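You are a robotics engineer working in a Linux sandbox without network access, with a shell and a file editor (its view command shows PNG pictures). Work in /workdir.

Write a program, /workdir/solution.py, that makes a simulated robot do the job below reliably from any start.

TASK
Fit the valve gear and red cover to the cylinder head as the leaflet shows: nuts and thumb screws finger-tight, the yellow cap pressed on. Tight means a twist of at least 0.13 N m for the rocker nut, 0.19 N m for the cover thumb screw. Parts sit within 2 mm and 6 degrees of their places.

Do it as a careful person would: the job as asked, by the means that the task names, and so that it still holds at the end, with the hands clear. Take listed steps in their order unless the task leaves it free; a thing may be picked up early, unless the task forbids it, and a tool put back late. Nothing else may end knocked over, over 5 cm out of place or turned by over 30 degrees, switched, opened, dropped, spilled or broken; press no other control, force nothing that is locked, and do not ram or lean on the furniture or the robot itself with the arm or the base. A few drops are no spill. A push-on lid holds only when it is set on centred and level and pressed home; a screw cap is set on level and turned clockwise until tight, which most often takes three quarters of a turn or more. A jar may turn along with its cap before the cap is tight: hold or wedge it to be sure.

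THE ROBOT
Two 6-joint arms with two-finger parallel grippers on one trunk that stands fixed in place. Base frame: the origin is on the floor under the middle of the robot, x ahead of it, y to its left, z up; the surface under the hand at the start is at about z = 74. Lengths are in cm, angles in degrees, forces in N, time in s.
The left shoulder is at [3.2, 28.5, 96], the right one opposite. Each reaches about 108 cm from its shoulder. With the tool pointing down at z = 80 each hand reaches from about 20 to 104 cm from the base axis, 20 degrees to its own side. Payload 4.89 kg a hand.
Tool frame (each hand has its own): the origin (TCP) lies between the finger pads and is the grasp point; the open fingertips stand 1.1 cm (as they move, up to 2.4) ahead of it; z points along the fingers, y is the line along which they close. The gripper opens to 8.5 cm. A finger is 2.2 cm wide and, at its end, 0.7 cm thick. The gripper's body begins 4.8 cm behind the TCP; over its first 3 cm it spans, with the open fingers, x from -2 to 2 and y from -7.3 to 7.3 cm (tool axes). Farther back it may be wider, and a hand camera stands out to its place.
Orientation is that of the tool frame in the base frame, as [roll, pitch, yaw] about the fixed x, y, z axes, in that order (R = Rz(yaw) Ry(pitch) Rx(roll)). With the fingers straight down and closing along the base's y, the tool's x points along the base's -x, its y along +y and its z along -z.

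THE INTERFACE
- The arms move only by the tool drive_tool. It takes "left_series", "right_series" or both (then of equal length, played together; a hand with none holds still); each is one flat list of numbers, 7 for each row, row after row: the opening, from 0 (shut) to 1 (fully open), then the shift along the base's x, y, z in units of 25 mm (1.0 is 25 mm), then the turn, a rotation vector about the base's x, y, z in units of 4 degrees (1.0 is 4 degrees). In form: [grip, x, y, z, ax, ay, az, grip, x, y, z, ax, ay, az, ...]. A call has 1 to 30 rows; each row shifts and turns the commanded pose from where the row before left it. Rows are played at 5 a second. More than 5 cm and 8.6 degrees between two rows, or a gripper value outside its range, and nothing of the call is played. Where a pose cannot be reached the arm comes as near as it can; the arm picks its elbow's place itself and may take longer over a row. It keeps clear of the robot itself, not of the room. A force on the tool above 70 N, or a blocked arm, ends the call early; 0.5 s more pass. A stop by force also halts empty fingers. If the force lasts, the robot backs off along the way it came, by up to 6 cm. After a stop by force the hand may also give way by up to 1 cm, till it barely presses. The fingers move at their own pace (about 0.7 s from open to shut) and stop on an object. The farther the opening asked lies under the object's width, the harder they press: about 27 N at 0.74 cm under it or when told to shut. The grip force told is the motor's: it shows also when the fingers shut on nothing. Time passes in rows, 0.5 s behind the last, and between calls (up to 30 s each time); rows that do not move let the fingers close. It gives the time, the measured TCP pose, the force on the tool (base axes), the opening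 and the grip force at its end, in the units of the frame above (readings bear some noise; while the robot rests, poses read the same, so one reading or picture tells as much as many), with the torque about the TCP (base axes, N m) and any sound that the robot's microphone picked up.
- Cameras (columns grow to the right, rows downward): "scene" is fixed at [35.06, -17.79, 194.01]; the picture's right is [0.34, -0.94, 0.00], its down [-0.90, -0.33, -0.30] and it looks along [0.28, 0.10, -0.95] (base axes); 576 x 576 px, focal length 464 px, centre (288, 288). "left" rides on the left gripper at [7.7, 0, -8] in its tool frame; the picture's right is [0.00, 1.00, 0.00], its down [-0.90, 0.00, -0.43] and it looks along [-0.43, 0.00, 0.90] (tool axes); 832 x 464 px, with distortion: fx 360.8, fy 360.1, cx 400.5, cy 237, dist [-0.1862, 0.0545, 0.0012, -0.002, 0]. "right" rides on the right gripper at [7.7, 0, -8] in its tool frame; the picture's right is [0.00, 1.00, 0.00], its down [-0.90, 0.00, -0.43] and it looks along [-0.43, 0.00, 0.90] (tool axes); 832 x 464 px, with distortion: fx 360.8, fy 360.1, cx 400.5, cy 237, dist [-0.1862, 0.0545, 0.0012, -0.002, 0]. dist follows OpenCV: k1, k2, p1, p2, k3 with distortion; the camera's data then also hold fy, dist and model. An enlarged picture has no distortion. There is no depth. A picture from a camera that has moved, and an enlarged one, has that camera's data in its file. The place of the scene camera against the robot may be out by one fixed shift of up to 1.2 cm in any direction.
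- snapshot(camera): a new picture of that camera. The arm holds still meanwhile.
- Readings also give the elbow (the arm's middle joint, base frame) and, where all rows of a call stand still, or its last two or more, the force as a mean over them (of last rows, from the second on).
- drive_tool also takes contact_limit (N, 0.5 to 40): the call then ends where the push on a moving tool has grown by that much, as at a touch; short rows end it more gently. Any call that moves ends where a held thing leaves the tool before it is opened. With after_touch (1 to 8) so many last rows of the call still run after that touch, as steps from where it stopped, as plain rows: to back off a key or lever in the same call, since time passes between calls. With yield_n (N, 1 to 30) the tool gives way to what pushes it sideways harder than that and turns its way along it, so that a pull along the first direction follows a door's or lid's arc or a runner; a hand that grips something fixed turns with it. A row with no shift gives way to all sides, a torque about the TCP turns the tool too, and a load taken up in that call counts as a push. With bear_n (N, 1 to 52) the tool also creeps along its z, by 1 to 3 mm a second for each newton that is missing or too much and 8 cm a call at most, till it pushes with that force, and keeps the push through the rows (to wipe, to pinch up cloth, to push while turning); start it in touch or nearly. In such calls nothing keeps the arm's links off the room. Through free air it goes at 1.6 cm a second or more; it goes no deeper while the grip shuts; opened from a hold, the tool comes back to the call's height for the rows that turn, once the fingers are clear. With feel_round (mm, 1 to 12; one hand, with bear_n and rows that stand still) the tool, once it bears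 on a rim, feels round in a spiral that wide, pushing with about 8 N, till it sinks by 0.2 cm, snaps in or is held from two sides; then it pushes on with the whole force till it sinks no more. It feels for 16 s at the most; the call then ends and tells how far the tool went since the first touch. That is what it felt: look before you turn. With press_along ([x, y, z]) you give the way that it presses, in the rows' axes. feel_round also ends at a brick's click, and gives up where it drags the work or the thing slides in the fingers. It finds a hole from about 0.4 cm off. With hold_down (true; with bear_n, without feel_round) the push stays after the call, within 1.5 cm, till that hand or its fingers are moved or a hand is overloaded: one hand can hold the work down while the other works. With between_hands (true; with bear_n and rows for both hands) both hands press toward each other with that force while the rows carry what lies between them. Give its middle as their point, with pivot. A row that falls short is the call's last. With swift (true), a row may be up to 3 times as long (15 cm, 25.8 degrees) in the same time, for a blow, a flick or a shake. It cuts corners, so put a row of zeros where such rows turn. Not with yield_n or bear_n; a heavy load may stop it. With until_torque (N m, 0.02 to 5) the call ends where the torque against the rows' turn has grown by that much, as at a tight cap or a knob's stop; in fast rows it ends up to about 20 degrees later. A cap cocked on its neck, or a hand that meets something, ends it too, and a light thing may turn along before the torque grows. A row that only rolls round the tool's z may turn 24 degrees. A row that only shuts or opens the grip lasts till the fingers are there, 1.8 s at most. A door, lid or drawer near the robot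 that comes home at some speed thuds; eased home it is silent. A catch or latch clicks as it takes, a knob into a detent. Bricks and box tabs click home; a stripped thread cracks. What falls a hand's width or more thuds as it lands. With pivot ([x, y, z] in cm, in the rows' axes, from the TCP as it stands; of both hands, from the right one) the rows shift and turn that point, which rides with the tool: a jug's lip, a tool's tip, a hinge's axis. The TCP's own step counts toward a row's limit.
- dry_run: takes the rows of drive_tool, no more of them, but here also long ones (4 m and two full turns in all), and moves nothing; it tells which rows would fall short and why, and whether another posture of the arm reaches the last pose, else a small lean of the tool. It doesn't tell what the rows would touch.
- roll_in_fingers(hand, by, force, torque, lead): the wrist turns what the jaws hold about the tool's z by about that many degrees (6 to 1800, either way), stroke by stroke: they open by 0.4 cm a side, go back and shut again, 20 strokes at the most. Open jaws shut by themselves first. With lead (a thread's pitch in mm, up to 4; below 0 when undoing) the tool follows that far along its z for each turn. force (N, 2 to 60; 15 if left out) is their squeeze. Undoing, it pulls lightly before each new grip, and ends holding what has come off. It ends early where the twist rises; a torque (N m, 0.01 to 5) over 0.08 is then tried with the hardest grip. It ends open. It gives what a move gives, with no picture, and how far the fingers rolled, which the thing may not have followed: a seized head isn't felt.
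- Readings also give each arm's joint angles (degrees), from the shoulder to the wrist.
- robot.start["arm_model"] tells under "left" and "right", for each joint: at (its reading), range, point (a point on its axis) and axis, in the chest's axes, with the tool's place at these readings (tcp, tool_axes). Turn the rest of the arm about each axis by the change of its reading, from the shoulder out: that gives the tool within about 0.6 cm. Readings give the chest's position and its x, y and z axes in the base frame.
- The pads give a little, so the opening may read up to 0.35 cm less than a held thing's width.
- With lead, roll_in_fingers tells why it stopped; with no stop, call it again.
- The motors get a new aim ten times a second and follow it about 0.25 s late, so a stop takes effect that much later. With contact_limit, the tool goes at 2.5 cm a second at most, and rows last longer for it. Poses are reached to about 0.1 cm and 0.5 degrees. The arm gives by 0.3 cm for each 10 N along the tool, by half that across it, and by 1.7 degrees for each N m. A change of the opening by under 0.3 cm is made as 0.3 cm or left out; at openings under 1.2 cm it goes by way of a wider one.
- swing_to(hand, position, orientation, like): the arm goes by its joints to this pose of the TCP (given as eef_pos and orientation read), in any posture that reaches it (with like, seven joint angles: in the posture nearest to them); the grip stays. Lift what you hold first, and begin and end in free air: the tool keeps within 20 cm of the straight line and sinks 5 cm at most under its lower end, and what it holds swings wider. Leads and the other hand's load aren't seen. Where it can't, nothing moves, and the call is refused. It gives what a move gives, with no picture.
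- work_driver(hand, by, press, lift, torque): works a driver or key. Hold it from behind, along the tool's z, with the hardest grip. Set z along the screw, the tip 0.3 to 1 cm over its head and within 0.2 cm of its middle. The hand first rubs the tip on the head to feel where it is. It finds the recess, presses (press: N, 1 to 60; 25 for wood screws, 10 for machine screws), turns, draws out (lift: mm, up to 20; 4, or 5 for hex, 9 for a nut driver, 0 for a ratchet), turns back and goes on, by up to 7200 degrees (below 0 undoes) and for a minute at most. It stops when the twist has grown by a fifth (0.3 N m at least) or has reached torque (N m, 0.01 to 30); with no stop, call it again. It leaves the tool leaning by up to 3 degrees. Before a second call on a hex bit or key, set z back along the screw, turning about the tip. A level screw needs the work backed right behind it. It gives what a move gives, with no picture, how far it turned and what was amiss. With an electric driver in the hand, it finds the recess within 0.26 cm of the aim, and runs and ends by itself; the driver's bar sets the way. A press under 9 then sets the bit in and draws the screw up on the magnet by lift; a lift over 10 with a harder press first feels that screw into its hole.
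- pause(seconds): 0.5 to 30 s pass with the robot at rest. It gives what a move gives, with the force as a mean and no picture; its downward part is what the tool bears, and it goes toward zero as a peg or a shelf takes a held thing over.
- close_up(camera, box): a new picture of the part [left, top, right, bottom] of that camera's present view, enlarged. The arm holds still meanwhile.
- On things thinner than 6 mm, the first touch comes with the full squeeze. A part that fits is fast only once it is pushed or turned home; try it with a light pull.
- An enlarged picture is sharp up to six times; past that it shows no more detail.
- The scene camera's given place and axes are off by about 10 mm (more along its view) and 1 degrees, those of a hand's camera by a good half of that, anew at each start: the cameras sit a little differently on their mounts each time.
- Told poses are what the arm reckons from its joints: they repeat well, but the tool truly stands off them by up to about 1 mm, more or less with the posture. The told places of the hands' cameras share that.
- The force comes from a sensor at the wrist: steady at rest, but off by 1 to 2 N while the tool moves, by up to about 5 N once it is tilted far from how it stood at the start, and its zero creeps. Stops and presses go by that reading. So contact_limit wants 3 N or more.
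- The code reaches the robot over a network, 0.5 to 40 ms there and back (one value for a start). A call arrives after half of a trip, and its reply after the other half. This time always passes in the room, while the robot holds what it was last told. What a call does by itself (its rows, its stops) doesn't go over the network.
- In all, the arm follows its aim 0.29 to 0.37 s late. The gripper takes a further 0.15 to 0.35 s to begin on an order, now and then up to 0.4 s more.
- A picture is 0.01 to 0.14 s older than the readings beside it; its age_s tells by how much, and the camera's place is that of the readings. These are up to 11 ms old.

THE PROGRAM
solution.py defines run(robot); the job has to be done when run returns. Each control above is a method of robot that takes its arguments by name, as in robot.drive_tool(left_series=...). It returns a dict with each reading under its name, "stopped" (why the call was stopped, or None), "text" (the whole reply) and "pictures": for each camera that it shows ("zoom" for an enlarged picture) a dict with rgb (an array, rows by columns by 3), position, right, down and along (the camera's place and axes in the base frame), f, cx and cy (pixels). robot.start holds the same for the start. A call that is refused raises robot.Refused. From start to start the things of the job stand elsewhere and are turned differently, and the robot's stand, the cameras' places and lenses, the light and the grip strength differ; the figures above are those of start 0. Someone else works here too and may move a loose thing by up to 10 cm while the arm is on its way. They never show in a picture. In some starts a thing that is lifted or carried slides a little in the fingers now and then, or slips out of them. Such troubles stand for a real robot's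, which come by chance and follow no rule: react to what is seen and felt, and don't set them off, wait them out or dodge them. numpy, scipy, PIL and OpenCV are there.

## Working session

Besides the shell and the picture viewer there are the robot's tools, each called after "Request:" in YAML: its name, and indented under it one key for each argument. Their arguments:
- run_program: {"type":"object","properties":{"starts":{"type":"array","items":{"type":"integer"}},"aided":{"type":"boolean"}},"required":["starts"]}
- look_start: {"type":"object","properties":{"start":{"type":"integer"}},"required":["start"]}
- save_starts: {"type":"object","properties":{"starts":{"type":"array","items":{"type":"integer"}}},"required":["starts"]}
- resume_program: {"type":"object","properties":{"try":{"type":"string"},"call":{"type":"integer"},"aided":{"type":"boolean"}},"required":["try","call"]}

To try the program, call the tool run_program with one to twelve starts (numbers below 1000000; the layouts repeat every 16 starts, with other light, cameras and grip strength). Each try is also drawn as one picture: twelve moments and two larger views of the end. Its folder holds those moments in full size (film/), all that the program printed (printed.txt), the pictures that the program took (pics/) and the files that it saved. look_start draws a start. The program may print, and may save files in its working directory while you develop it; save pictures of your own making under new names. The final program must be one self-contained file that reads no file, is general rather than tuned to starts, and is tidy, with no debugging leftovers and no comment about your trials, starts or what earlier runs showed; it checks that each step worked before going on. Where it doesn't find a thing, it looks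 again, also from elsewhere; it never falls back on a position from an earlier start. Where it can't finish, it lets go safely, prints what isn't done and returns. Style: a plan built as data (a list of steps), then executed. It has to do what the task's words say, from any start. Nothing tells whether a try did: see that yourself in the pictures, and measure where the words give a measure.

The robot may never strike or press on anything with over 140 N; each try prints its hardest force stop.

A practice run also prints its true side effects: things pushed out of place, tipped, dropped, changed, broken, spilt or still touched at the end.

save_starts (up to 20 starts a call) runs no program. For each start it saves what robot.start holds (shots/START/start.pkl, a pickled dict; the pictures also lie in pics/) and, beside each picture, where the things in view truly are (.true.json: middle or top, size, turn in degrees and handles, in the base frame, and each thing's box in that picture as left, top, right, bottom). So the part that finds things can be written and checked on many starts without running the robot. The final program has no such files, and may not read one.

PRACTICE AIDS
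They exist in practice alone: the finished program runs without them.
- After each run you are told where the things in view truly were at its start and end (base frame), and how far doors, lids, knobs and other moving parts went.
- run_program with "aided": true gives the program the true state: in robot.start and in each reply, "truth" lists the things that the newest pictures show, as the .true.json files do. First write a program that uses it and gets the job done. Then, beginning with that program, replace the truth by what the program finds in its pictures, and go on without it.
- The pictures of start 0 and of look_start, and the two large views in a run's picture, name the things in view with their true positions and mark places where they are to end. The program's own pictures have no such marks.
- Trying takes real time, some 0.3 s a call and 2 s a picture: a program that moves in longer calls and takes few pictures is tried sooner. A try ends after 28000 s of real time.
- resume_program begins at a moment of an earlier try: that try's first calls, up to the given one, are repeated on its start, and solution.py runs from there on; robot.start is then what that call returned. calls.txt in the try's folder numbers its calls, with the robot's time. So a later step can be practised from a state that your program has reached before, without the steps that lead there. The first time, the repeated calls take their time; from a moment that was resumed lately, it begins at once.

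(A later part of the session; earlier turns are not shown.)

```bash
cd /workdir; ls; wc -l src/*; cat mk.sh rs.sh tr.sh; ls dev
```

```text
__pycache__
dev
mk.sh
pics
rs.sh
runs
shots
solution.py
src
start0
tr.sh
view
  116 src/10_geometry.py
  357 src/20_shapes.py
  285 src/30_vision.py
  180 src/40_arm.py
  146 src/50_bench.py
  172 src/60_robot.py
  131 src/70_planning.py
  347 src/80_fitter.py
 1734 total
#!/bin/bash
cd /workdir; cat src/[0-9]*.py "$@" > solution.py; python -m py_compile solution.py && echo ok
#!/bin/bash
# rs.sh RUN STEP [UNTIL] [extra files]: build solution.py to resume at that step
cd /workdir; f=runs/$1/state_$(printf %02d $2).pkl
python - <<E > /tmp/resume.py
import base64
print('RESUME=%r'%base64.b64encode(open('$f','rb').read()).decode()); print('UNTIL=${3:-99}')
E
grep -h "==== step $2 " runs/$1/trace.txt || tail -1 runs/$1/printed.txt
./mk.sh dev/dbg.py /tmp/resume.py "${@:4}"
#!/bin/bash
# tr.sh RUN STEP : compact trace of a step
sed -n "/==== step $2 /,/==== step $(($2+1)) /p" /workdir/runs/$1/trace.txt | sed -e 's/ M \[[^]]*\]//' -e "s/{'contact_limit': \([0-9]*\)}/cl\1/" -e 's/stopped in row \([0-9]*\).*force on the tool.*/TOUCH\1/' -e 's/ t [0-9.]*$//' -e 's/drive //' -e 's/  */ /g' -e 's/, /,/g' | cut -c1-170
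base0.py
crop.py
dbg.py
e1.py
e2.py
e3.py
e4.py
e5.py
e6.py
e7.py
e8.py
e9.py
ed.py
fit0.py
geo0.py
kin.py
mont.py
o1.py
o10.py
o11.py
o12.py
o2.py
o3.py
o4.py
o5.py
o6.py
o7.py
o8.py
o9.py
off.py
p1.py
q.py
sheet.py
slips.py
t1.py
t10.py
t11.py
t2.py
t3.py
t4.py
t5.py
t6.py
t7.py
t8.py
t9.py
tr.py
tr2.py
v.py
```

```bash
cd /workdir; cat src/10_geometry* src/20_shapes*
```

```text
"""Fit the valve gear, the red cover and the yellow cap to the cylinder head.

Everything is found by matching edge models to the pictures of the hand cameras, which are first
calibrated on the head itself. Lengths are in cm, angles in degrees, forces in N, twists in N m.
"""
from contextlib import suppress
from copy import copy
from dataclasses import dataclass, replace
from functools import cache, cached_property
from itertools import product, takewhile
from typing import Callable

import cv2
import numpy as np
from scipy.ndimage import gaussian_filter
from scipy.optimize import least_squares
from scipy.spatial import ConvexHull
from scipy.spatial.transform import Rotation

TABLE = 74.0
X, Y, Z = np.eye(3)


class Trouble(Exception):
    """Something did not work out; the text says what."""


class Moved(Trouble):
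    """A thing is not quite where it should be, but it is known where it is."""


class Slipped(Trouble):
    """A load has left the fingers at some place."""

    def __init__(self, text, place):
        super().__init__(text)
        self.place = place


# ---------------------------------------------------------------- geometry

def turn(vector):
    """The rotation matrix for a rotation vector in degrees."""
    return Rotation.from_rotvec(np.array(vector, float), degrees=True).as_matrix()


def turn_vector(matrix):
    return Rotation.from_matrix(matrix).as_rotvec(degrees=True)


def unit(vector):
    return vector / np.linalg.norm(vector)


def angle_between(a, b):
    return np.degrees(np.arctan2(np.linalg.norm(np.cross(a, b)), a @ b))


def turn_onto(a, b):
    """The shortest rotation that takes direction a to direction b."""
    return turn(unit(np.cross(a, b) + 1e-12) * angle_between(a, b))


def wrap(angle, period=360):
    return (angle + period / 2) % period - period / 2


def grid(*axes):
    return np.stack(np.meshgrid(*axes, indexing="ij"), -1).reshape(-1, len(axes))


def span(low, high, step):
    """Evenly spaced values from low to high, at most step apart."""
    return np.linspace(low, high, int(np.ceil((high - low) / step - 1e-6)) + 1)


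BALL = np.array([unit(p) for p in grid(*[(-1, 0, 1)] * 3) if p.any()])       # directions all round


class Pose:
    """A frame with origin p and axes R; @ composes frames and carries points."""

    def __init__(self, p=(0, 0, 0), R=np.eye(3)):
        self.p, self.R = np.array(p, float), R

    def __matmul__(self, other):
        if isinstance(other, Pose):
            return Pose(self @ other.p, self.R @ other.R)
        return np.asarray(other) @ self.R.T + self.p

    def inverse(self):
        return Pose(-self.p @ self.R, self.R.T)

    def shifted(self, shift):
        return Pose(self.p + shift, self.R)

    def raised(self, height):
        return self.shifted(height * Z)

    def turned(self, matrix, about):
        return Pose(about + matrix @ (self.p - about), matrix @ self.R)

    @property
    def axis(self):
        return self.R[:, 2]

    @property
    def yaw(self):
        return np.degrees(np.arctan2(-self.R[0, 1], self.R[1, 1]))


def pointing_down(yaw, tilt=0):
    """Tool axes; yaw 0 has the camera on the robot's side, tilt swings the fingers toward it."""
    return turn(yaw * Z) @ turn(tilt * Y) @ np.diag([-1.0, 1, -1])


# ---------------------------------------------------------------- what the things look like
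# An edge sample is a row of: point, tangent, the normals of the two faces that meet there (it
# shows if either faces the camera), and for the rim of a round body its radius and bearing.

MAT, GREY, WARM, RED, DARK, OTHER, ANY = 1, 2, 4, 8, 16, 32, 63      # tints; warm are brass, wood and yellow


def edge_rows(points, tangents, face, wall):
    """Samples of a level edge on a top (face 1) or bottom (-1), with an outer wall or without."""
    faces = np.tile(face * Z, (len(points), 1))
    walls = np.cross(tangents, Z) if wall else faces
    return np.c_[points, tangents, faces, walls, np.zeros((len(points), 2))]


def circle(radius, z, at=(0, 0), face=1, wall=False, arc=(0, 360), count=20):
    angles = np.radians(arc[0] + (arc[1] - arc[0]) * (np.arange(count) + 0.5) / count)
    outward = np.c_[np.cos(angles), np.sin(angles), np.zeros(count)]
    return edge_rows([*at, z] + radius * outward, np.cross(Z, outward), face, wall)


def line(a, b, face=1, wall=False, count=10):
    a, b = np.array(a, float), np.array(b, float)
    points = a + (b - a) * (np.arange(count)[:, None] + 0.5) / count
    return edge_rows(points, np.tile(unit(b - a), (count, 1)), face, wall)


def polygon(corners, z, face=1, wall=False, spacing=0.25):
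    return np.vstack([line([*a, z], [*b, z], face, wall, round(np.hypot(*np.subtract(b, a)) / spacing))
                      for a, b in zip(corners, np.roll(corners, -1, 0))])


def rectangle(x, y):
    return [(x, -y), (x, y), (-x, y), (-x, -y)]


def hexagon(flat):
    return [(turn((30 + 60 * k) * Z) @ X)[:2] * flat / np.cos(np.pi / 6) for k in range(6)]


def round_rim(radius, heights, bearings=(0, 180)):
    """The outline of a round body about the z axis: both sides of a barrel, or a ball's end."""
    return np.array([[0, 0, z, *Z, *X, *-X, radius, np.radians(bearing)]
                     for z in heights for bearing in bearings])


def hexagon_ribs(flat, heights):
    """The upright edges between the flats of a hexagon."""
    return np.array([[*corner, z, *Z, *turn(60 * k * Z) @ X, *turn(60 * (k + 1) * Z) @ X, 0, 0]
                     for k, corner in enumerate(hexagon(flat)) for z in heights])


def rocker_outline(z, face):
    return np.vstack(
        [circle(0.73, z, (x, 0), face, True, (bearing - 80, bearing + 80), 10) for x, bearing in ((3.6, 0), (-2.4, 180))]
        + [line(*[(x, y * side, z) for x, y in ends[::side]], face, True, count) for side in (-1, 1)
           for ends, count in ((((3.6, 0.73), (1.0, 0.95)), 10), (((-1.0, 0.9), (-2.4, 0.73)), 6))])


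def box(x, y, z):
    return grid(x, y, z).astype(float)


def drum(radius, z, at=(0, 0), sides=8):
    return np.array([(*at, height) + radius * outward for height in z for outward in around(0, 360 // sides)])


def around(first, step):
    """Level directions at even steps."""
    return tuple(turn(bearing * Z) @ X for bearing in range(first, first + 360, step))


@dataclass(eq=False)
class Pinch:
    """A place where the fingers can hold a shape."""
    height: float                       # on the shape's z axis
    width: float
    drop: float                         # how far the fingertips may reach below it
    closings: tuple = around(0, 15)     # the lines along which they may close
    past: float = np.inf                # how far they may reach past it
    skew: float = 0.0                   # by how much they turn the shape as they close
    offset: float = 0.0                 # along the shape's x axis

    @property
    def point(self):
        return self.height * Z + self.offset * X

    @property
    def opening(self):
        """How wide the fingers stand on their way to it."""
        return round(self.width + 0.9 + 0.055 * abs(self.skew), 1)


@dataclass(eq=False)
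class Shape:
    name: str
    edges: np.ndarray
    solids: list                        # the corner points of convex pieces
    tints: dict                         # tint -> points that show it; it is sought by the first
    mark: float = 0.0                   # the height of the point that it is sought and turned by
    rests: tuple = (0,)                 # the tilts of its z axis with which it lies, the usual one first
    leans: tuple = ()                   # those with which it may lie propped up
    pivots: tuple = (Y,)                # the axes about which it tips over
    symmetry: float = 360               # the turn about z after which it looks the same; 0 if round
    swing: float = 180                  # how far it may stand turned from the robot's heading
    fair: float = 0.8                   # how well its edges match when it is seen as usual
    pinches: tuple = ()

    @property
    def radius(self):
        return np.linalg.norm(self.edges[:, :3] - self.mark * Z, axis=1).max()

    @cached_property
    def planes(self):
        return [np.unique(ConvexHull(solid).equations.round(4), axis=0) for solid in self.solids]

    def lying(self, tilt):
        """The ways in which it lies on the table with this tilt, but for its place and its yaw."""
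        pivots = self.pivots if tilt % 180 else self.pivots[:1]
        return [Thing(self, Pose(R=turn(tilt * pivot))).grounded() for pivot in pivots]


@dataclass(eq=False)
class Thing:
    shape: Shape
    pose: Pose
    score: float = 0.0
    seat: Pose = None                   # its place on the head, once it is fitted

    @property
    def point(self):
        return self.pose @ (self.shape.mark * Z)

    @property
    def corners(self):
        return self.pose @ np.vstack(self.shape.solids)

    @property
    def skin(self):
        """Points all over the boxes round its pieces."""
        return self.pose @ skin([np.c_[solid.min(0), solid.max(0)] for solid in self.shape.solids], 1.0)

    @property
    def solids(self):
        """The corners of each convex piece, and the normals and offsets of its faces."""
        for corners, planes in zip(self.shape.solids, self.shape.planes):
            normals = planes[:, :3] @ self.pose.R.T
            yield self.pose @ corners, normals, planes[:, 3] - normals @ self.pose.p

    @property
    def middle(self):
        return (self.corners.min(0) + self.corners.max(0)) / 2

    @property
    def tilt(self):
        return angle_between(self.pose.axis, Z)

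    @property
    def rest(self):
        """The nearest tilt with which it could lie by itself."""
        return min(self.shape.rests, key=lambda rest: abs(rest - self.tilt))

    @property
    def propped(self):
        return abs(self.tilt - self.rest) > 6 or self.corners[:, 2].min() > TABLE + 0.4

    def moved(self, pose):
        return replace(self, pose=pose)

    def grounded(self):
        return self.moved(self.pose.raised(TABLE - self.corners[:, 2].min()))

    def toppled(self):
        """The thing as it lies once it has dropped into its nearest rest."""
        tipping = turn((self.rest - self.tilt) * unit(np.cross(Z, self.pose.axis) + 1e-12))
        return self.moved(self.pose.turned(tipping, self.point)).grounded()


STATIONS = (-7.2, -2.4, 2.4, 7.2)       # along the head, whose frame lies in the middle of its deck
BOSSES = (-9.6, 9.6)
HOLE_X, STUD_X, VALVE_X = -2.8, -0.4, 3.2
DECK, STUD_TOP, BOSS_TOP = 5.8, 5.84, 1.21

HEAD = Shape(
    "cylinder head",
    edges=np.vstack(
        [rows for y in STATIONS for rows in (
            circle(0.635, 0, (HOLE_X, y)), circle(0.428, -0.19, (HOLE_X, y), count=14),
            circle(0.34, STUD_TOP, (STUD_X, y), count=14),
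            circle(1.255, 2.165, (VALVE_X, y), count=32), circle(0.313, 2.67, (VALVE_X, y), count=10))]
        + [rows for y in BOSSES for rows in (
            circle(0.805, BOSS_TOP, (0, y)), circle(0.683, BOSS_TOP, (0, y)), circle(0.307, 0.81, (0, y), count=10))]
        + [polygon(rectangle(6.4, 12), 0, spacing=0.55)]),
    solids=[box((-6.5, 6.5), (-12.1, 12.1), (-DECK, 0)), box((-6, 6), (-13.4, 13.4), (-DECK, -0.3)),
            box((-7, -6), (-10.2, 10.2), (-3.6, -2.2)), box((-4.5, 4.5), (-15.3, 15.3), (-DECK, -4.6))]
    + [solid for y in STATIONS for solid in (
        drum(0.4, (0, STUD_TOP), (STUD_X, y)), drum(0.95, (0, 2.5), (STUD_X, y)), drum(1.3, (0, 2.7), (VALVE_X, y)))]
    + [drum(0.8, (0, BOSS_TOP), (0, y)) for y in BOSSES],
    tints={GREY: grid((-6, -3, 0, 3, 6), span(-11.5, 11.5, 3), [0])}, swing=45)

LEAFLET = Shape(
    "leaflet",
    edges=np.vstack([line((0, -21, 0.2), (0, 21, 0.2), count=60)]
                    + [line((0, y, 0.2), (9, y, 15.8), count=20) for y in (-21, 21)]),
    solids=[np.vstack([box((-0.2, 30), (-21, 21), [0]), box([15], (-21, 21), [26.4])])],
    tints={GREY: grid([0.35], span(-20, 20, 2), [0.8]), MAT: grid([-1.5], span(-20, 20, 2), [0])}, swing=45)

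BLOCK_HOLES = (-10, -6, -2, 2, 6, 10)
BLOCK = Shape(
    "pushrod block",
    edges=np.vstack([polygon(rectangle(2.8, 12.15), 3.14, spacing=0.6)]
                    + [circle(0.47, 3.14, (0, y), count=6) for y in BLOCK_HOLES]),
    solids=[box((-2.8, 2.8), (-12.15, 12.15), (0, 3.14))],
    tints={WARM: grid((-2, 2), span(-11, 11, 2), [3.14])}, mark=3.14, symmetry=180)

PUSHROD = Shape(
    "pushrod",
    edges=np.vstack([round_rim(0.4, span(0.5, 6.7, 0.25)), round_rim(0.4, [6.8], span(15, 165, 15)),
                     round_rim(0.4, [0.4], span(195, 345, 15))]),
    solids=[drum(0.4, (1.8 * k, 1.8 * k + 1.8)) for k in range(4)],
    tints={GREY: grid([0], [0], span(0.5, 6.7, 0.5))},
    mark=6.2, rests=(90,), leans=range(80, 20, -10), symmetry=0, fair=0.5, pinches=(Pinch(6.2, 0.8, 0.9),))
ROD_TIP = replace(PUSHROD, edges=np.vstack([round_rim(0.4, span(0.5, 1.5, 0.25)), round_rim(0.4, [0.4], span(187, 353, 10))]))

ROCKER = Shape(
    "rocker",
    edges=np.vstack(
        [circle(1.1, 1.5, wall=True, count=28), circle(0.435, 1.5, count=28), circle(0.35, 1.28, (-2.4, 0), count=10),
         rocker_outline(1.07, 1), rocker_outline(0.25, -1), circle(0.435, 0.25, face=-1),
         circle(0.6, 0, (-2.4, 0), face=-1, count=14), circle(0.48, 0, (-2.4, 0), face=-1, count=14)]),
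    solids=[drum(1.15, (0.2, 1.5), sides=12), box((-3.15, 4.35), (-0.8, 0.8), (0, 1.2))],
    tints={GREY: grid((-1.6, 1.6, 2.4, 3.2), (-0.3, 0.3), [1.07]), WARM: circle(0.12, 1.3, (-2.4, 0), count=4)[:, :3]},
    mark=0.85, rests=(0, 90, 180), pivots=(X, -X),
    pinches=(*(Pinch(0.85, 2.4, 0.6, around(90 + skew, 180), skew=skew) for skew in (0, 25, -25, 50, -50)),
             Pinch(0.7, 7.5, 0.5, (X, -X), offset=0.6), Pinch(0.85, 1.3, 0.6, (Z, -Z))))

COLLAR = Shape(
    "collar",
    edges=np.vstack([round_rim(1.0, (0.25, 0.5, 0.75))] + [rows for face in (1, -1) for rows in (
        circle(1.0, 0.5 + 0.41 * face, face=face, wall=True, count=28),
        circle(0.56, 0.5 + 0.5 * face, face=face), circle(0.45, 0.5 + 0.37 * face, face=face))]),
    solids=[drum(1.0, (0, 1.0), sides=12)],
    tints={WARM: circle(0.76, 0.95, count=12)[:, :3]},
    mark=0.6, rests=(0, 90), symmetry=0, pinches=(Pinch(0.6, 2.0, 0.38), Pinch(0.5, 1.0, 0.6, (Z, -Z))))

NUT = Shape(
    "nut",
    edges=np.vstack([hexagon_ribs(0.85, span(0.2, 1.2, 0.25))] + [rows for face in (1, -1) for rows in (
        polygon(hexagon(0.85), 0.7 + 0.6 * face, face, wall=True), polygon(hexagon(0.767), 0.7 + 0.7 * face, face),
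        circle(0.427, 0.7 + 0.7 * face, face=face, count=36))]),
    solids=[np.array([[*corner, z] for corner in hexagon(0.85) for z in (0, 1.4)])],
    tints={GREY | RED: circle(0.62, 1.4, count=12)[:, :3]},         # it mirrors the cover
    mark=0.8, rests=(0, 90), symmetry=60,
    pinches=(Pinch(0.8, 1.7, 0.55, around(0, 60)), Pinch(0.7, 1.9, 0.55, around(30, 60)), Pinch(0.7, 1.4, 0.55, (Z, -Z))))

COVER = Shape(
    "cover",
    edges=np.vstack(
        [circle(1.55, 9.8, count=28), circle(1.28, 9.8, count=28), polygon(rectangle(5.68, 11.1), 7.05, spacing=0.9)]
        + [rows for y in BOSSES for rows in (
            circle(0.94, 7.5, (0, y), count=14), circle(0.586, 7.5, (0, y), count=14), circle(0.32, 7.18, (0, y), count=10))]
        + [line((side * x + rim, -8, 7.37), (side * x + rim, 8, 7.37), count=12)
           for side, x, rim in product((-1, 1), (2.8, 3.6, 4.4), (-0.135, 0.135))]),
    solids=[box((-5.8, 5.8), (-11.2, 11.2), (0, 7.4)), drum(1.65, (0, 9.8))],
    tints={RED: grid((-2, 2, -5.1, 5.1), span(-9, 9, 3), [7.3])},
    mark=8.7, symmetry=180, pinches=(Pinch(8.7, 3.3, 1.1),))

SCREW = Shape(
    "thumb screw",
    edges=np.vstack([round_rim(0.26, span(0.4, 7.2, 0.22)), round_rim(1.375, span(8.2, 9.05, 0.14)),
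                     circle(1.15, 9.33, wall=True, count=22)]
                    + [circle(radius, z, face=-1, wall=True, count=count)
                       for radius, z, count in ((0.17, 0, 14), (0.22, 1.37, 6), (0.78, 7.48, 16), (1.37, 8.05, 22))]),
    solids=[np.vstack([drum(1.38, (8.05, 9.35), sides=12), drum(0.8, [7.5], sides=12)])]
    + [drum(0.25, (1.9 * k, 1.9 * k + 1.9)) for k in range(4)],
    tints={DARK: circle(0.6, 8.7, count=8)[:, :3], MAT: grid([0], (-1, 1), span(-0.5, 5.5, 1))},
    mark=8.7, rests=(81.9,), leans=(93, 104, *range(70, 10, -9)), symmetry=0, fair=0.58,
    pinches=(Pinch(8.7, 2.7, 1.2), Pinch(5.9, 0.55, 0.7), Pinch(8.42, 1.85, 1.2, (Z, -Z), past=-0.4)))

CAP = Shape(
    "cap",
    edges=np.vstack([circle(2.1, 1.9, count=40), circle(2.25, 1.75, wall=True, count=40),
                     circle(2.25, 0.0, face=-1, wall=True, count=40), round_rim(2.25, (0.4, 0.9, 1.4))]),
    solids=[drum(2.25, (0, 1.9), sides=12)],
    tints={WARM: circle(1.4, 1.9, count=12)[:, :3]},
    mark=1.1, rests=(0, 90, 180), symmetry=0, pinches=(Pinch(1.1, 4.5, 0.75),))


# ---------------------------------------------------------------- the gripper and what is in its way

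def finger_reach(opening):
    """How far the fingertips stand ahead of the TCP."""
    return np.interp(opening, (0, 2.5, 4, 6, 8.5), (2.4, 2.35, 2.2, 1.9, 1.1))


def finger_boxes(opening):
    tip, half = finger_reach(opening), opening / 2
    return [(x, (side * half, side * (half + thick)), (tip - back, tip - front))
            for side in (-1, 1)
            for x, thick, front, back in (((-1.1, 1.1), 0.7, 0, 3.9), ((-1.1, 1.1), 1.4, 0.65, 3.9),
                                          ((-1.45, 1.45), 3.45, 3.7, 7))]


HAND_BOXES = (((-2.3, 2.3), (-7.5, 7.5), (-10, -4.8)), ((-4.2, 4.2), (-4.2, 4.2), (-17, -10)),
              ((-5.9, -3), (-2, 2), (-12.8, -8.1)), ((3, 10.4), (-1.8, 1.8), (-12.2, -7.6)))


def skin(boxes, step):
    """Points all over the faces of some boxes."""
    faces = []
    for limits in boxes:
        axes = [span(*sorted(pair), step) for pair in limits]
        faces += [grid(*axes[:k], axes[k][[0, -1]], *axes[k + 1:]) for k in range(3)]
    return np.unique(np.vstack(faces).round(3), axis=0)


HAND_SKIN = skin(HAND_BOXES, 1.5)


@cache
def gripper_skin(opening):
    return np.vstack([skin(finger_boxes(opening), 0.75), HAND_SKIN])


@cache
def fingers(opening):
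    return Shape("fingers", None, [box(*limits) for limits in finger_boxes(opening)], {})


def entry(eye, rays, normals, offsets):
    """After how many of its lengths each ray from the eye enters a convex solid; infinite if never."""
    slopes = rays @ normals.T + 1e-9
    crossings = -(normals @ eye + offsets) / slopes
    first, last = np.where(slopes < 0, crossings, 0).max(-1), np.where(slopes > 0, crossings, np.inf).min(-1)
    return np.where(first < last, first, np.inf)


class Obstacles:
    """Some things as convex solids."""

    def __init__(self, things):
        self.solids = [solid for thing in things for solid in thing.solids]
        self.low, self.high = (np.reshape([bound(corners, 0) for corners, _, _ in self.solids], (-1, 3)) for bound in (np.min, np.max))

    def gaps(self, points, most=3.0):
        """Each point's distance from the nearest solid (below 0 inside), counted up to most."""
        gaps = np.full(len(points), float(most))
        if len(points):
            for k in np.flatnonzero(np.all((self.high + most > points.min(0)) & (self.low - most < points.max(0)), 1)):
                near = np.flatnonzero(points[:, 2] < self.high[k, 2] + most)
                _, normals, offsets = self.solids[k]
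                gaps[near] = np.minimum(gaps[near], (points[near] @ normals.T + offsets).max(1))
        return gaps

    def in_sight(self, point, eye):
        return all(entry(eye, point - eye, normals, offsets) > 1 for _, normals, offsets in self.solids)
```

```bash
cd /workdir; cat src/30_vision* src/40_arm*
```

```text
# ---------------------------------------------------------------- seeing
# Places and directions in a picture are complex numbers, column + i row.

class View:
    """An undistorted picture from a hand's camera; a close one is judged by its edges alone."""

    def __init__(self, picture, arm, close):
        self.arm, self.close, self.rgb = arm, close, np.asarray(picture["rgb"])
        self.f, self.centre = picture["f"], complex(picture["cx"], picture["cy"])
        axes = Rotation.from_matrix(np.c_[picture["right"], picture["down"], picture["along"]])
        self.tool = Pose(arm.pose.p, axes.as_matrix() @ CAMERA.R.T)
        self.cache = {}
        self.depths = np.zeros(np.array(self.rgb.shape[:2]) // 2, np.float32)    # only what is nearer counts
        self.depths[2:-2, 2:-2] = np.inf
        self.hide(Thing(fingers(round(arm.opening, 1)), self.tool), 0.08)

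    def hide(self, thing, margin):
        """Leave a thing, and all that is behind it, out of account."""
        rows, columns = self.depths.shape
        for corners, normals, offsets in thing.moved(self.camera.inverse() @ thing.pose).solids:
            if corners[:, 2].max() > 1:
                around = (corners[:, None] + margin * BALL).reshape(-1, 3)
                places = (self.f * around[:, :2] / np.maximum(around[:, 2:], 0.1) + (self.centre.real, self.centre.imag)) / 2
                (left, top), (right, bottom) = np.clip([places.min(0), places.max(0) + 2], 0, (columns, rows)).astype(int)
                pixels = 2 * (np.arange(left, right) + 1j * np.arange(top, bottom)[:, None]) + 0.5 + 0.5j - self.centre
                rays = np.dstack([pixels.real / self.f, pixels.imag / self.f, np.ones(pixels.shape)])
                patch = self.depths[top:bottom, left:right]
                np.minimum(patch, entry(np.zeros(3), rays, normals, offsets - margin), out=patch)

    def without(self, things, margin=0.25):
        view = copy(self)
        view.depths = self.depths.copy()
        for thing in things:
            view.hide(thing, margin)
        return view

    @property
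    def camera(self):
        return self.tool @ self.arm.mount

    def project(self, points):
        """Where points lie in the picture, and whether they show there."""
        x, y, depth = np.moveaxis(self.camera.inverse() @ points, -1, 0)
        places = self.f * (x + 1j * y) / np.maximum(depth, 1) + self.centre
        return places, (depth > 1) & (depth < lookup(self.depths, places / 2))

    def trace(self, edges, axes, origins, camera=None):
        """Places, normals and visibility of a shape's edges, a row for each origin; and px per cm."""
        camera = (camera or self.camera).inverse()
        edges = edges.astype(np.float32)
        points, tangents, face, wall = (edges[:, k:k + 3] @ (camera.R @ axes).T.astype(np.float32) for k in (0, 3, 6, 9))
        origins = (camera @ origins).astype(np.float32)
        x, y, depth = (origins[:, k, None] + points[:, k] for k in range(3))
        depth = np.maximum(depth, 1)
        rays = (x + 1j * y) / depth
        along = tangents[:, 0] + 1j * tangents[:, 1] - rays * tangents[:, 2]
        length = np.abs(along) + 1e-9
        normals = along / length * np.exp(1j * (edges[:, 13] - np.pi / 2)).astype(np.complex64)
        scale = np.float32(self.f) / depth
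        places = np.float32(self.f) * rays + np.complex64(self.centre) + edges[:, 12] * scale * normals
        facing = np.minimum(*(origins @ normal.T + (points * normal).sum(1) for normal in (face, wall))) < 0
        return places, normals, facing & (length > 0.15) & (depth < lookup(self.depths, places / 2)), scale

    def level(self, pixels):
        """The picture shrunk by about so many pixels: the factor, its log colours, its edge directions."""
        shrink = 2 ** (max(0, round(2 * np.log2(pixels))) / 2)
        if shrink not in self.cache:
            small = cv2.resize(self.rgb, None, fx=1 / shrink, fy=1 / shrink, interpolation=cv2.INTER_AREA)
            logs = np.log(cv2.GaussianBlur(small.astype(np.float32), (0, 0), 0.7) + 25)
            slope = cv2.Scharr(logs, -1, 1, 0, scale=1 / 32) + 1j * cv2.Scharr(logs, -1, 0, 1, scale=1 / 32)
            doubled, strength = (slope ** 2).mean(2), (np.abs(slope) ** 2).mean(2)
            real, imag, strength = (cv2.GaussianBlur(part, (0, 0), 0.8) for part in (doubled.real, doubled.imag, strength))
            self.cache[shrink] = logs, (real + 1j * imag) / (strength + 0.025 ** 2)
        return shrink, *self.cache[shrink]

    def chroma(self):
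        """Red and blue against green, as logarithms."""
        logs = np.log(cv2.GaussianBlur(self.rgb.astype(np.float32), (0, 0), max(1, self.f / 800)) + 5)
        return logs[..., ::2] - logs[..., 1:2]

    def mat_chroma(self):
        """The commonest colour on the bench in front of the robot."""
        places, shown = self.project(grid(span(45, 80, 0.5), span(-35, 35, 0.5), [TABLE]))
        counts, *bins = np.histogram2d(*lookup(self.chroma(), places[shown]).T, bins=[np.arange(-0.6, 0.6, 0.01)] * 2)
        peak = np.unravel_index(cv2.GaussianBlur(counts, (0, 0), 3).argmax(), counts.shape)
        return np.array([axis[index] + 0.005 for axis, index in zip(bins, peak)])

    def tints(self, points):
        """The tint that shows at each point, judged against the colour of the mat; 0 where it is hidden."""
        places, shown = self.project(points)
        if self.close:
            return ANY * shown
        if "tints" not in self.cache:
            red, blue = (self.chroma() - self.arm.mat).transpose(2, 0, 1)
            kinds = [(red > 0.6) & (blue > -0.3), red - blue > 0.38, (blue > 0.35) | (red < -0.3), red + 0.5 * blue > 0.1]
            tints = np.select(kinds, [RED, WARM, OTHER, GREY], MAT).astype(np.uint8)
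            green = cv2.GaussianBlur(self.rgb[..., 1], (0, 0), max(1, self.f / 800))
            tints[(tints == GREY) & (green < 0.7 * np.median(green))] |= DARK
            tints[(tints <= GREY) & (green > 205)] = GREY | WARM    # glaring steel or brass looks white
            self.cache["tints"] = tints
        return lookup(self.cache["tints"], places) * shown

    def edge_offsets(self, places, normals, reach):
        """How far along each normal the best edge lies within reach pixels, and how clear it is."""
        shrink, logs, _ = self.level(reach / 5)
        steps = np.arange(-np.ceil(reach / shrink) - 1, np.ceil(reach / shrink) + 1.1, 0.5)
        probes = ((places + 0.5 + 0.5j) / shrink - 0.5 - 0.5j)[:, None] + steps * normals[:, None]
        profile = sum(cv2.remap(logs, strip.real.astype(np.float32), strip.imag.astype(np.float32),
                                cv2.INTER_LINEAR, borderMode=cv2.BORDER_REPLICATE)
                      for strip in (probes + 1j * side * normals[:, None] for side in (-2, 0, 2))) / 3
        slope = np.linalg.norm(np.diff(np.exp(profile / 2), axis=1), axis=2)
        slope, steps = slope[:, 1:] + slope[:, :-1], steps[1:-1]
        before, here, after = slope[:, :-2], slope[:, 1:-1], slope[:, 2:]
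        merit = here * ((here >= before) & (here > after)) * np.exp(-(steps[1:-1] * shrink / reach) ** 2)
        best = np.arange(len(places)), merit.argmax(1)
        vertex = 0.25 * (before - after)[best] / np.minimum((before - 2 * here + after)[best], -1e-6)
        return (steps[1:-1][best[1]] + np.clip(vertex, -0.5, 0.5)) * shrink, np.clip(merit[best] / 0.5, 0, 1) ** 2


def lookup(image, places):
    rows = np.clip(places.imag + 0.5, 0, image.shape[0] - 1).astype(np.int32)
    columns = np.clip(places.real + 0.5, 0, image.shape[1] - 1).astype(np.int32)
    return image[rows, columns]


def match(views, shape, turns, spots, blur):
    """How well a shape agrees with the views, for each turn with its mark at each spot.

    Gives the agreement of the edges and that of the worst matched tint, both from 0 to 1.
    The tints are known only for the shape's usual rest.
    """
    sums = np.zeros((2, 1 + len(shape.tints), len(turns), len(spots)))
    for view in views:
        shown = np.any([view.project(spots + 0.6 * shape.radius * side)[1] for side in (0 * X, X, Y, Z, -X, -Y)], 0)
        if not shown.any():
            continue
        depth = np.median((view.camera.inverse() @ spots[shown])[:, 2])
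        shrink, _, directions = view.level(blur * view.f / max(depth, 1) / 1.2)
        for chunk, (k, axes) in product(np.array_split(np.flatnonzero(shown), 1 + shown.sum() // 1500), enumerate(turns)):
            origins = spots[chunk] - shape.mark * axes[:, 2]
            places, normals, visible, _ = view.trace(shape.edges, axes, origins)
            found = lookup(directions, (places + 0.5 + 0.5j) / shrink - 0.5 - 0.5j)
            sums[:, 0, k, chunk] += ((found * normals.conj() ** 2).real * visible).sum(1), visible.sum(1)
            usual = abs(angle_between(axes[:, 2], Z) - shape.rests[0]) < 5
            for row, (tint, probes) in enumerate(shape.tints.items() if usual else (), 1):
                seen = view.tints(origins[:, None] + probes @ axes.T)
                sums[:, row, k, chunk] += (seen & tint > 0).sum(1), (seen > 0).sum(1)
    return sums[0, 0] / np.maximum(sums[1, 0], 0.4 * len(shape.edges)), ((sums[0, 1:] + 0.1) / (sums[1, 1:] + 0.1)).min(0)


def refine(views, thing, spread, reaches, frame=np.eye(3), mount_spread=(0,) * 6):
    """Fit a thing to the edges in the views; reaches (cm) are the searches from coarse to fine.

    The spread (3 shifts and 3 turns about its mark, in the axes of the frame) says how far it
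    may lie from its present pose. With a mount_spread the camera's mount is fitted too, and kept.
    """
    spread = np.r_[spread, mount_spread]
    free, state = np.flatnonzero(spread), np.zeros(12)

    def placed(values):
        return thing.pose.turned(turn(frame @ values[3:6]), thing.point).shifted(frame @ values[:3])

    def traced(values):
        pose, remount = placed(values), Pose(values[6:9], turn(values[9:]))
        return [[part[0] for part in view.trace(thing.shape.edges, pose.R, pose.p[None], view.camera @ remount)]
                for view in views]

    for reach in reaches:
        here, nudged = traced(state), [traced(state + 0.02 * np.eye(12)[k]) for k in free]
        slopes, offsets, weights, widths = [], [], [], []
        for index, (view, (places, normals, visible, scale)) in enumerate(zip(views, here)):
            if not visible.any():
                continue
            places, normals, scale = places[visible], normals[visible], scale[visible]
            pixels = max(reach * scale.mean(), 2.0)
            offset, weight = view.edge_offsets(places, normals, pixels)
            moves = np.array([other[index][0][visible] - places for other in nudged]) / 0.02
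            slopes.append(((moves * normals.conj()).real / scale).T)
            offsets.append(offset / scale)
            weights.append(weight / (0.025 ** 2 + (0.6 / scale) ** 2) / np.sqrt(len(places)))
            widths.append(pixels / scale)
        if not slopes:
            break
        slopes, offsets, weights, widths = map(np.concatenate, (slopes, offsets, weights, widths))
        change = np.zeros(len(free))
        for share in (1, 0.5, 0.33, 0.33):
            trust = weights / (1 + ((offsets - slopes @ change) / (share * widths)) ** 2) ** 2
            change = np.linalg.solve(slopes.T @ (slopes * trust[:, None]) + np.diag(spread[free] ** -2.0),
                                     slopes.T @ (trust * offsets) - state[free] / spread[free] ** 2)
        state[free] += change
    views[0].arm.mount @= Pose(state[6:9], turn(state[9:]))
    return thing.moved(placed(state))


def sketch(shape, count):
    """The shape with at most so many edge samples."""
    return replace(shape, edges=shape.edges[np.unique(np.linspace(0, len(shape.edges) - 1, count).astype(int))])


def yaw_step(shape, step):
    """The turn that moves the shape's ends by about one step."""
    return min(15, np.degrees(1.3 * step / shape.radius))


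def best_poses(views, shape, turns, spots, step, most):
    """The best few matches among the turns and spots, well apart from each other."""
    edges, tints = match(views, sketch(shape, 90), turns, spots, 0.6 * step)
    scores = edges * (0.3 + 0.7 * tints)
    best, found = scores.max(0), []
    for _ in range(most):
        index = best.argmax()
        axes = turns[scores[:, index].argmax()]
        found.append(Thing(shape, Pose(spots[index] - shape.mark * axes[:, 2], axes), best[index]))
        best[np.linalg.norm(spots - spots[index], axis=1) < 3.5 * step] = -1
    return found


def tint_share(views, tint, points):
    """The share of the views of each point that show this tint there; nan where there is none."""
    seen = np.array([view.tints(points) for view in views])
    with np.errstate(invalid="ignore"):
        return (seen & tint > 0).sum(0) / (seen > 0).sum(0)


def search(views, shape, tilt, area, step, most, allowed=None):
    """The best few matches for a shape that lies with this tilt somewhere in an area of the table."""
    samples, (xs, ys) = shape.lying(tilt), (span(*ends, step) for ends in area)
    spots = grid(xs, ys, [samples[0].point[2]])
    shares = np.nan_to_num(tint_share(views, next(iter(shape.tints)), spots)).reshape(len(xs), len(ys))
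    spots = spots[gaussian_filter(shares, 1.8).ravel() > 0.27]
    if allowed:
        spots = spots[allowed(spots)]
    limit = min(shape.swing, 180 if tilt % 180 else shape.symmetry / 2)
    turns = [turn(yaw * Z) @ sample.pose.R for sample in samples for yaw in span(-limit, limit, yaw_step(shape, step))]
    return best_poses(views, shape, turns, spots, step, most) if len(spots) else []


def home_in(views, thing, step, finest, width=3, heights=(0,)):
    """Better a match on ever finer grids around it."""
    while step >= finest:
        turns = [turn(k * yaw_step(thing.shape, step) * Z) @ thing.pose.R for k in range(-2, 3)]
        if not thing.shape.symmetry and abs(thing.pose.axis[2]) > 0.99:
            turns = [thing.pose.R]
        offsets = step * np.arange(-width, width + 1)
        thing = best_poses(views, thing.shape, turns, thing.point + grid(offsets, offsets, heights), step, 1)[0]
        step, width, heights = step / 2, 3, np.divide(heights, 2)
    return thing


def loosen(views, thing):
    """Better a match with its height and its tilt left free."""
    ways = grid((0, -1, 1), (0, -1, 1), (0, -1, 1) if thing.shape.symmetry else [0])
    for step in (0.3, 0.3, 0.3, 0.15, 0.15, 0.15):
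        turns = [thing.pose.R @ turn(yaw_step(thing.shape, step) * way) for way in ways]
        thing = best_poses(views, thing.shape, turns, thing.point + step * grid(*[range(-2, 3)] * 3), step, 1)[0]
    return refine(views, thing, (0.3, 0.3, 0.3, 4, 4, 4), (0.2, 0.12, 0.08))


def fit_mount(views, head):
    """Fit the camera's mount and the head's pose to where each view by itself puts the head."""
    arm, marks, sightings = views[0].arm, box((-6, 6), (-12, 12), (0, 3)), []
    for view in views:
        own = home_in([view], head, 0.4, 0.2, 10, (-1.2, 0, 1.2))
        own = refine([view], own, (1, 1, 1, 2, 2, 2), (0.4, 0.3, 0.2, 0.1))
        if judge([view], own)[0] > 0.4:
            sightings.append((view, view.project(own.pose @ marks)[0]))
    if len(sightings) < 5:
        return False

    def misfit(values):
        arm.mount = CAMERA @ Pose(values[:3], turn(values[3:6]))
        head.pose = Pose(values[6:9], turn(values[9] * Z))
        errors = [(view.project(head.pose @ marks)[0] - places) * 250 / view.f for view, places in sightings]
        return np.r_[np.concatenate(errors).view(float), values[:6]]

    misfit(least_squares(misfit, np.r_[np.zeros(6), head.pose.p, head.pose.yaw], loss="soft_l1").x)
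    head.pose = refine(views, head, (1, 1, 1, 0, 0, 2), (0.2, 0.1, 0.06, 0.04, 0.04), mount_spread=(1,) * 6).pose
    return np.median([judge([view], head)[0] for view in views]) > 0.55


def judge(views, thing, blur=0.05):
    """How well a thing's edges and tints agree with the views."""
    return [part[0, 0] for part in match(views, thing.shape, [thing.pose.R], thing.point[None], blur)]


# ---------------------------------------------------------------- the arms

CAMERA = Pose((7.7, 0, -8), turn(-25.5 * Y) @ turn(90 * Z))     # as mounted, in the tool frame
PICTURE = np.array([832, 464])
FULL_OPENING = 8.5


class Arm:
    """One arm with its gripper and its camera."""

    TOOL, WRIST, OFFSET, REACH = 24.2, 10.0, 13.4, 81.3

    def __init__(self, robot, side):
        self.robot, self.side = robot, side
        self.sign = 1 if side == "left" else -1
        chest = Pose(robot.start["chest position"], np.array(robot.start["chest axes"]).T)
        self.shoulder = chest @ robot.start["arm_model"][side]["point"][0]
        self.mount = CAMERA
        self.mat = None                 # the mat's colour in this camera
        self.read(robot.start, retake=True)
        self.asked = min(self.opening, FULL_OPENING)
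        self.load = None                # what the hand holds, placed in the tool frame
        self.pinch = None               # where it holds that
        self.balked = []                # poses that it would not take, to keep clear of the robot itself

    @property
    def held(self):
        """The load, placed in the base frame."""
        return self.load.moved(self.pose @ self.load.pose)

    def read(self, reply, retake=False):
        """Note the readings of a reply; retake if the call has chosen its own last pose."""
        turned = Rotation.from_euler("xyz", reply[self.side + "_orientation"], degrees=True)
        self.pose = Pose(reply[self.side + "_eef_pos"], turned.as_matrix())
        self.opening = reply[self.side + "_grip_width"]
        self.stopped = reply["stopped"] or ""
        self.heard = reply["text"].partition("heard:")[2].partition("\n")[0]
        retake = retake or np.linalg.norm(turn_vector(self.pose.R @ self.aim.R.T)) > 0.6
        self.aim = self.pose if retake else Pose(self.pose.p, self.aim.R)

    # ---- kinematics

    def wrist(self, p, axis):
        """The centres of the three wrist joints, from the tool back, for a TCP and a tool axis."""
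        last = p - self.TOOL * axis
        x, y, _ = last - self.shoulder
        heading = np.arctan2(y, x) + self.sign * np.arcsin(min(1, self.OFFSET / np.hypot(x, y)))
        across = np.array([-np.sin(heading), np.cos(heading), 0])
        middle = last - self.WRIST * unit(np.cross(axis, across))
        return last, middle, middle + self.sign * self.OFFSET * across

    def roll(self, pose):
        """The angle of the last joint."""
        last, middle, _ = self.wrist(pose.p, pose.axis)
        x, y, _ = (last - middle) @ pose.R
        return np.degrees(np.arctan2(-y, -x))

    def rolled(self, p, axis, roll):
        """The pose with this TCP, tool axis and angle of the last joint."""
        last, middle, _ = self.wrist(p, axis)
        x = turn(-roll * axis) @ unit(middle - last)
        return Pose(p, np.c_[x, np.cross(axis, x), axis])

    def slack(self, pose):
        """How much farther the arm could stretch; below 0 if it cannot take this pose."""
        _, middle, first = self.wrist(pose.p, pose.axis)
        if abs(self.roll(pose)) > 170 or abs(unit(first - middle) @ pose.axis) > 0.92:
            return -1.0
        stretch = np.linalg.norm(first - self.shoulder)
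        return min(self.REACH - stretch, stretch - 20)

    def body(self, pose, skin_points):
        """Points all over the gripper and the wrist."""
        return np.vstack([pose @ skin_points] + [joint + 7 * BALL for joint in self.wrist(pose.p, pose.axis)])

    def between(self, a, b, step):
        """Poses along the straight way from a to b that keep the last joint within its range."""
        rolls = np.array([self.roll(a), self.roll(b)])
        swing = np.hypot(rolls[1] - rolls[0], angle_between(a.axis, b.axis))
        swing = max(swing, np.linalg.norm(turn_vector(b.R @ a.R.T)))
        distance = np.linalg.norm(b.p - a.p)
        count = max(1, int(np.ceil(max(distance / step, (swing + min(swing, 1.5 * distance)) / 7.5))))
        shares = np.arange(1, count + 1) / count
        if swing < 1:
            return [Pose(a.p + share * (b.p - a.p), b.R) for share in shares]
        return [self.rolled(a.p + share * (b.p - a.p), unit(a.axis + share * (b.axis - a.axis)),
                            rolls @ (1 - share, share)) for share in shares]

    # ---- motion

    def drive(self, poses, **options):
        """Go through the poses, one a row. Tells whether the arm got to the end."""
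        for first in range(0, len(poses), 30):
            rows, before = [], self.aim if first == 0 else poses[first - 1]
            for pose in poses[first:first + 30]:
                rows += [self.asked / FULL_OPENING, *(pose.p - before.p) / 2.5, *turn_vector(pose.R @ before.R.T) / 4]
                before = pose
            reply = self.robot.drive_tool(**{self.side + "_series": [float(value) for value in rows]}, **options)
            self.aim = before
            self.read(reply, retake=bool(reply["stopped"]) or "bear_n" in options)
            if self.load and self.opening < 0.55 * self.pinch.width or "left the tool" in self.stopped:
                dropped, self.load = self.load, None
                raise Slipped(f"the {dropped.shape.name if dropped else 'load'} slipped out of the {self.side} hand", self.pose.p)
            if self.stopped:
                return False
        return True

    def move(self, goal, step=4.0, rest=0, **options):
        """Go straight to a pose, step cm a row, and stand still there for some rows."""
        goal = Pose(self.aim.p + np.round(goal.p - self.aim.p, 1), goal.R)
        return self.drive(self.between(self.aim, goal, step) + [goal] * rest, **options)

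    def go(self, goal, step=4.0, rest=2, **options):
        """Move through free air."""
        if not self.move(goal, step, rest, **options) or np.linalg.norm(self.pose.p - goal.p) > 1:
            self.balked += [] if self.stopped else [goal]
            raise Trouble(f"the {self.side} arm did not get through ({self.stopped or 'out of reach'})")

    def trim(self, goal):
        """Take out what is left of the hand's distance from a pose."""
        for _ in range(3):
            if np.abs(goal.p - self.pose.p)[:2].max() > 0.06 or np.linalg.norm(turn_vector(goal.R @ self.aim.R.T)) > 0.4:
                self.go(goal, 1.0)

    def feel_down(self, height, step=0.2):
        """Lower the TCP toward a height; tells whether the hand or its load touched something."""
        return not self.move(self.aim.raised(height - self.aim.p[2]), step, contact_limit=5)

    def bear(self, force, seconds, **options):
        """Press straight down, and ease off again. Gives what was heard."""
        self.drive([self.aim] * round(5 * seconds), bear_n=force, press_along=[0.0, 0.0, -1.0], **options)
        heard = self.heard
        if not self.stopped:
            self.move(self.aim.raised(0.6 + 0.04 * force), 0.4, rest=3)
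        return heard

    def set_opening(self, opening):
        self.asked = float(np.clip(opening, 0, FULL_OPENING))
        self.drive([self.aim])

    def close_on(self, pinch):
        """Shut the fingers, and open them again if they have not met something of the right width."""
        self.pinch = pinch
        self.set_opening(0)
        found = abs(self.opening - pinch.width) < 0.35
        if not found:
            self.set_opening(max(self.opening + 0.9, pinch.opening))
        return found

    def roll_by(self, angle, **options):
        """Turn what is between the fingers, stroke by stroke. Gives how far they rolled."""
        reply = self.robot.roll_in_fingers(hand=self.side, by=angle, **options)
        self.read(reply, retake=True)
        self.asked = self.opening
        return reply["fingers rolled"]

    # ---- camera

    def aimed(self, point, distance, axes):
        """The pose with these tool axes from which the camera sees the point, clear of the fingers."""
        sight = (Pose(R=axes) @ self.mount) @ (distance * unit(Z - 0.15 * Y))
        return Pose(point - sight, axes)

    def look(self, point=None, size=None):
        """A picture of so many cm around a point, or of all that the camera sees above the fingers."""
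        corners = np.array([90, 0, 710, 346])
        if point is not None:
            x, y, depth = (self.pose @ self.mount).inverse() @ point
            square = (x * x + y * y) / depth ** 2
            centre = 360.5 * np.array([x, y]) / depth * (1 - 0.186 * square + 0.0545 * square ** 2) + (400.5, 237)
            half = PICTURE / 2 * np.clip(360.5 * size / depth / PICTURE[1], 1 / 6, 1)
            centre = np.clip(centre, half, PICTURE - half)
            corners = np.r_[centre - half, centre + half]
        reply = self.robot.close_up(camera=self.side, box=[float(value) for value in corners])
        return View(reply["pictures"]["zoom"], self, close=point is not None)

    def look_at(self, thing, margin=1.5):
        return self.look(thing.middle, np.linalg.norm(np.ptp(thing.corners, axis=0)) + 2 * margin)
```

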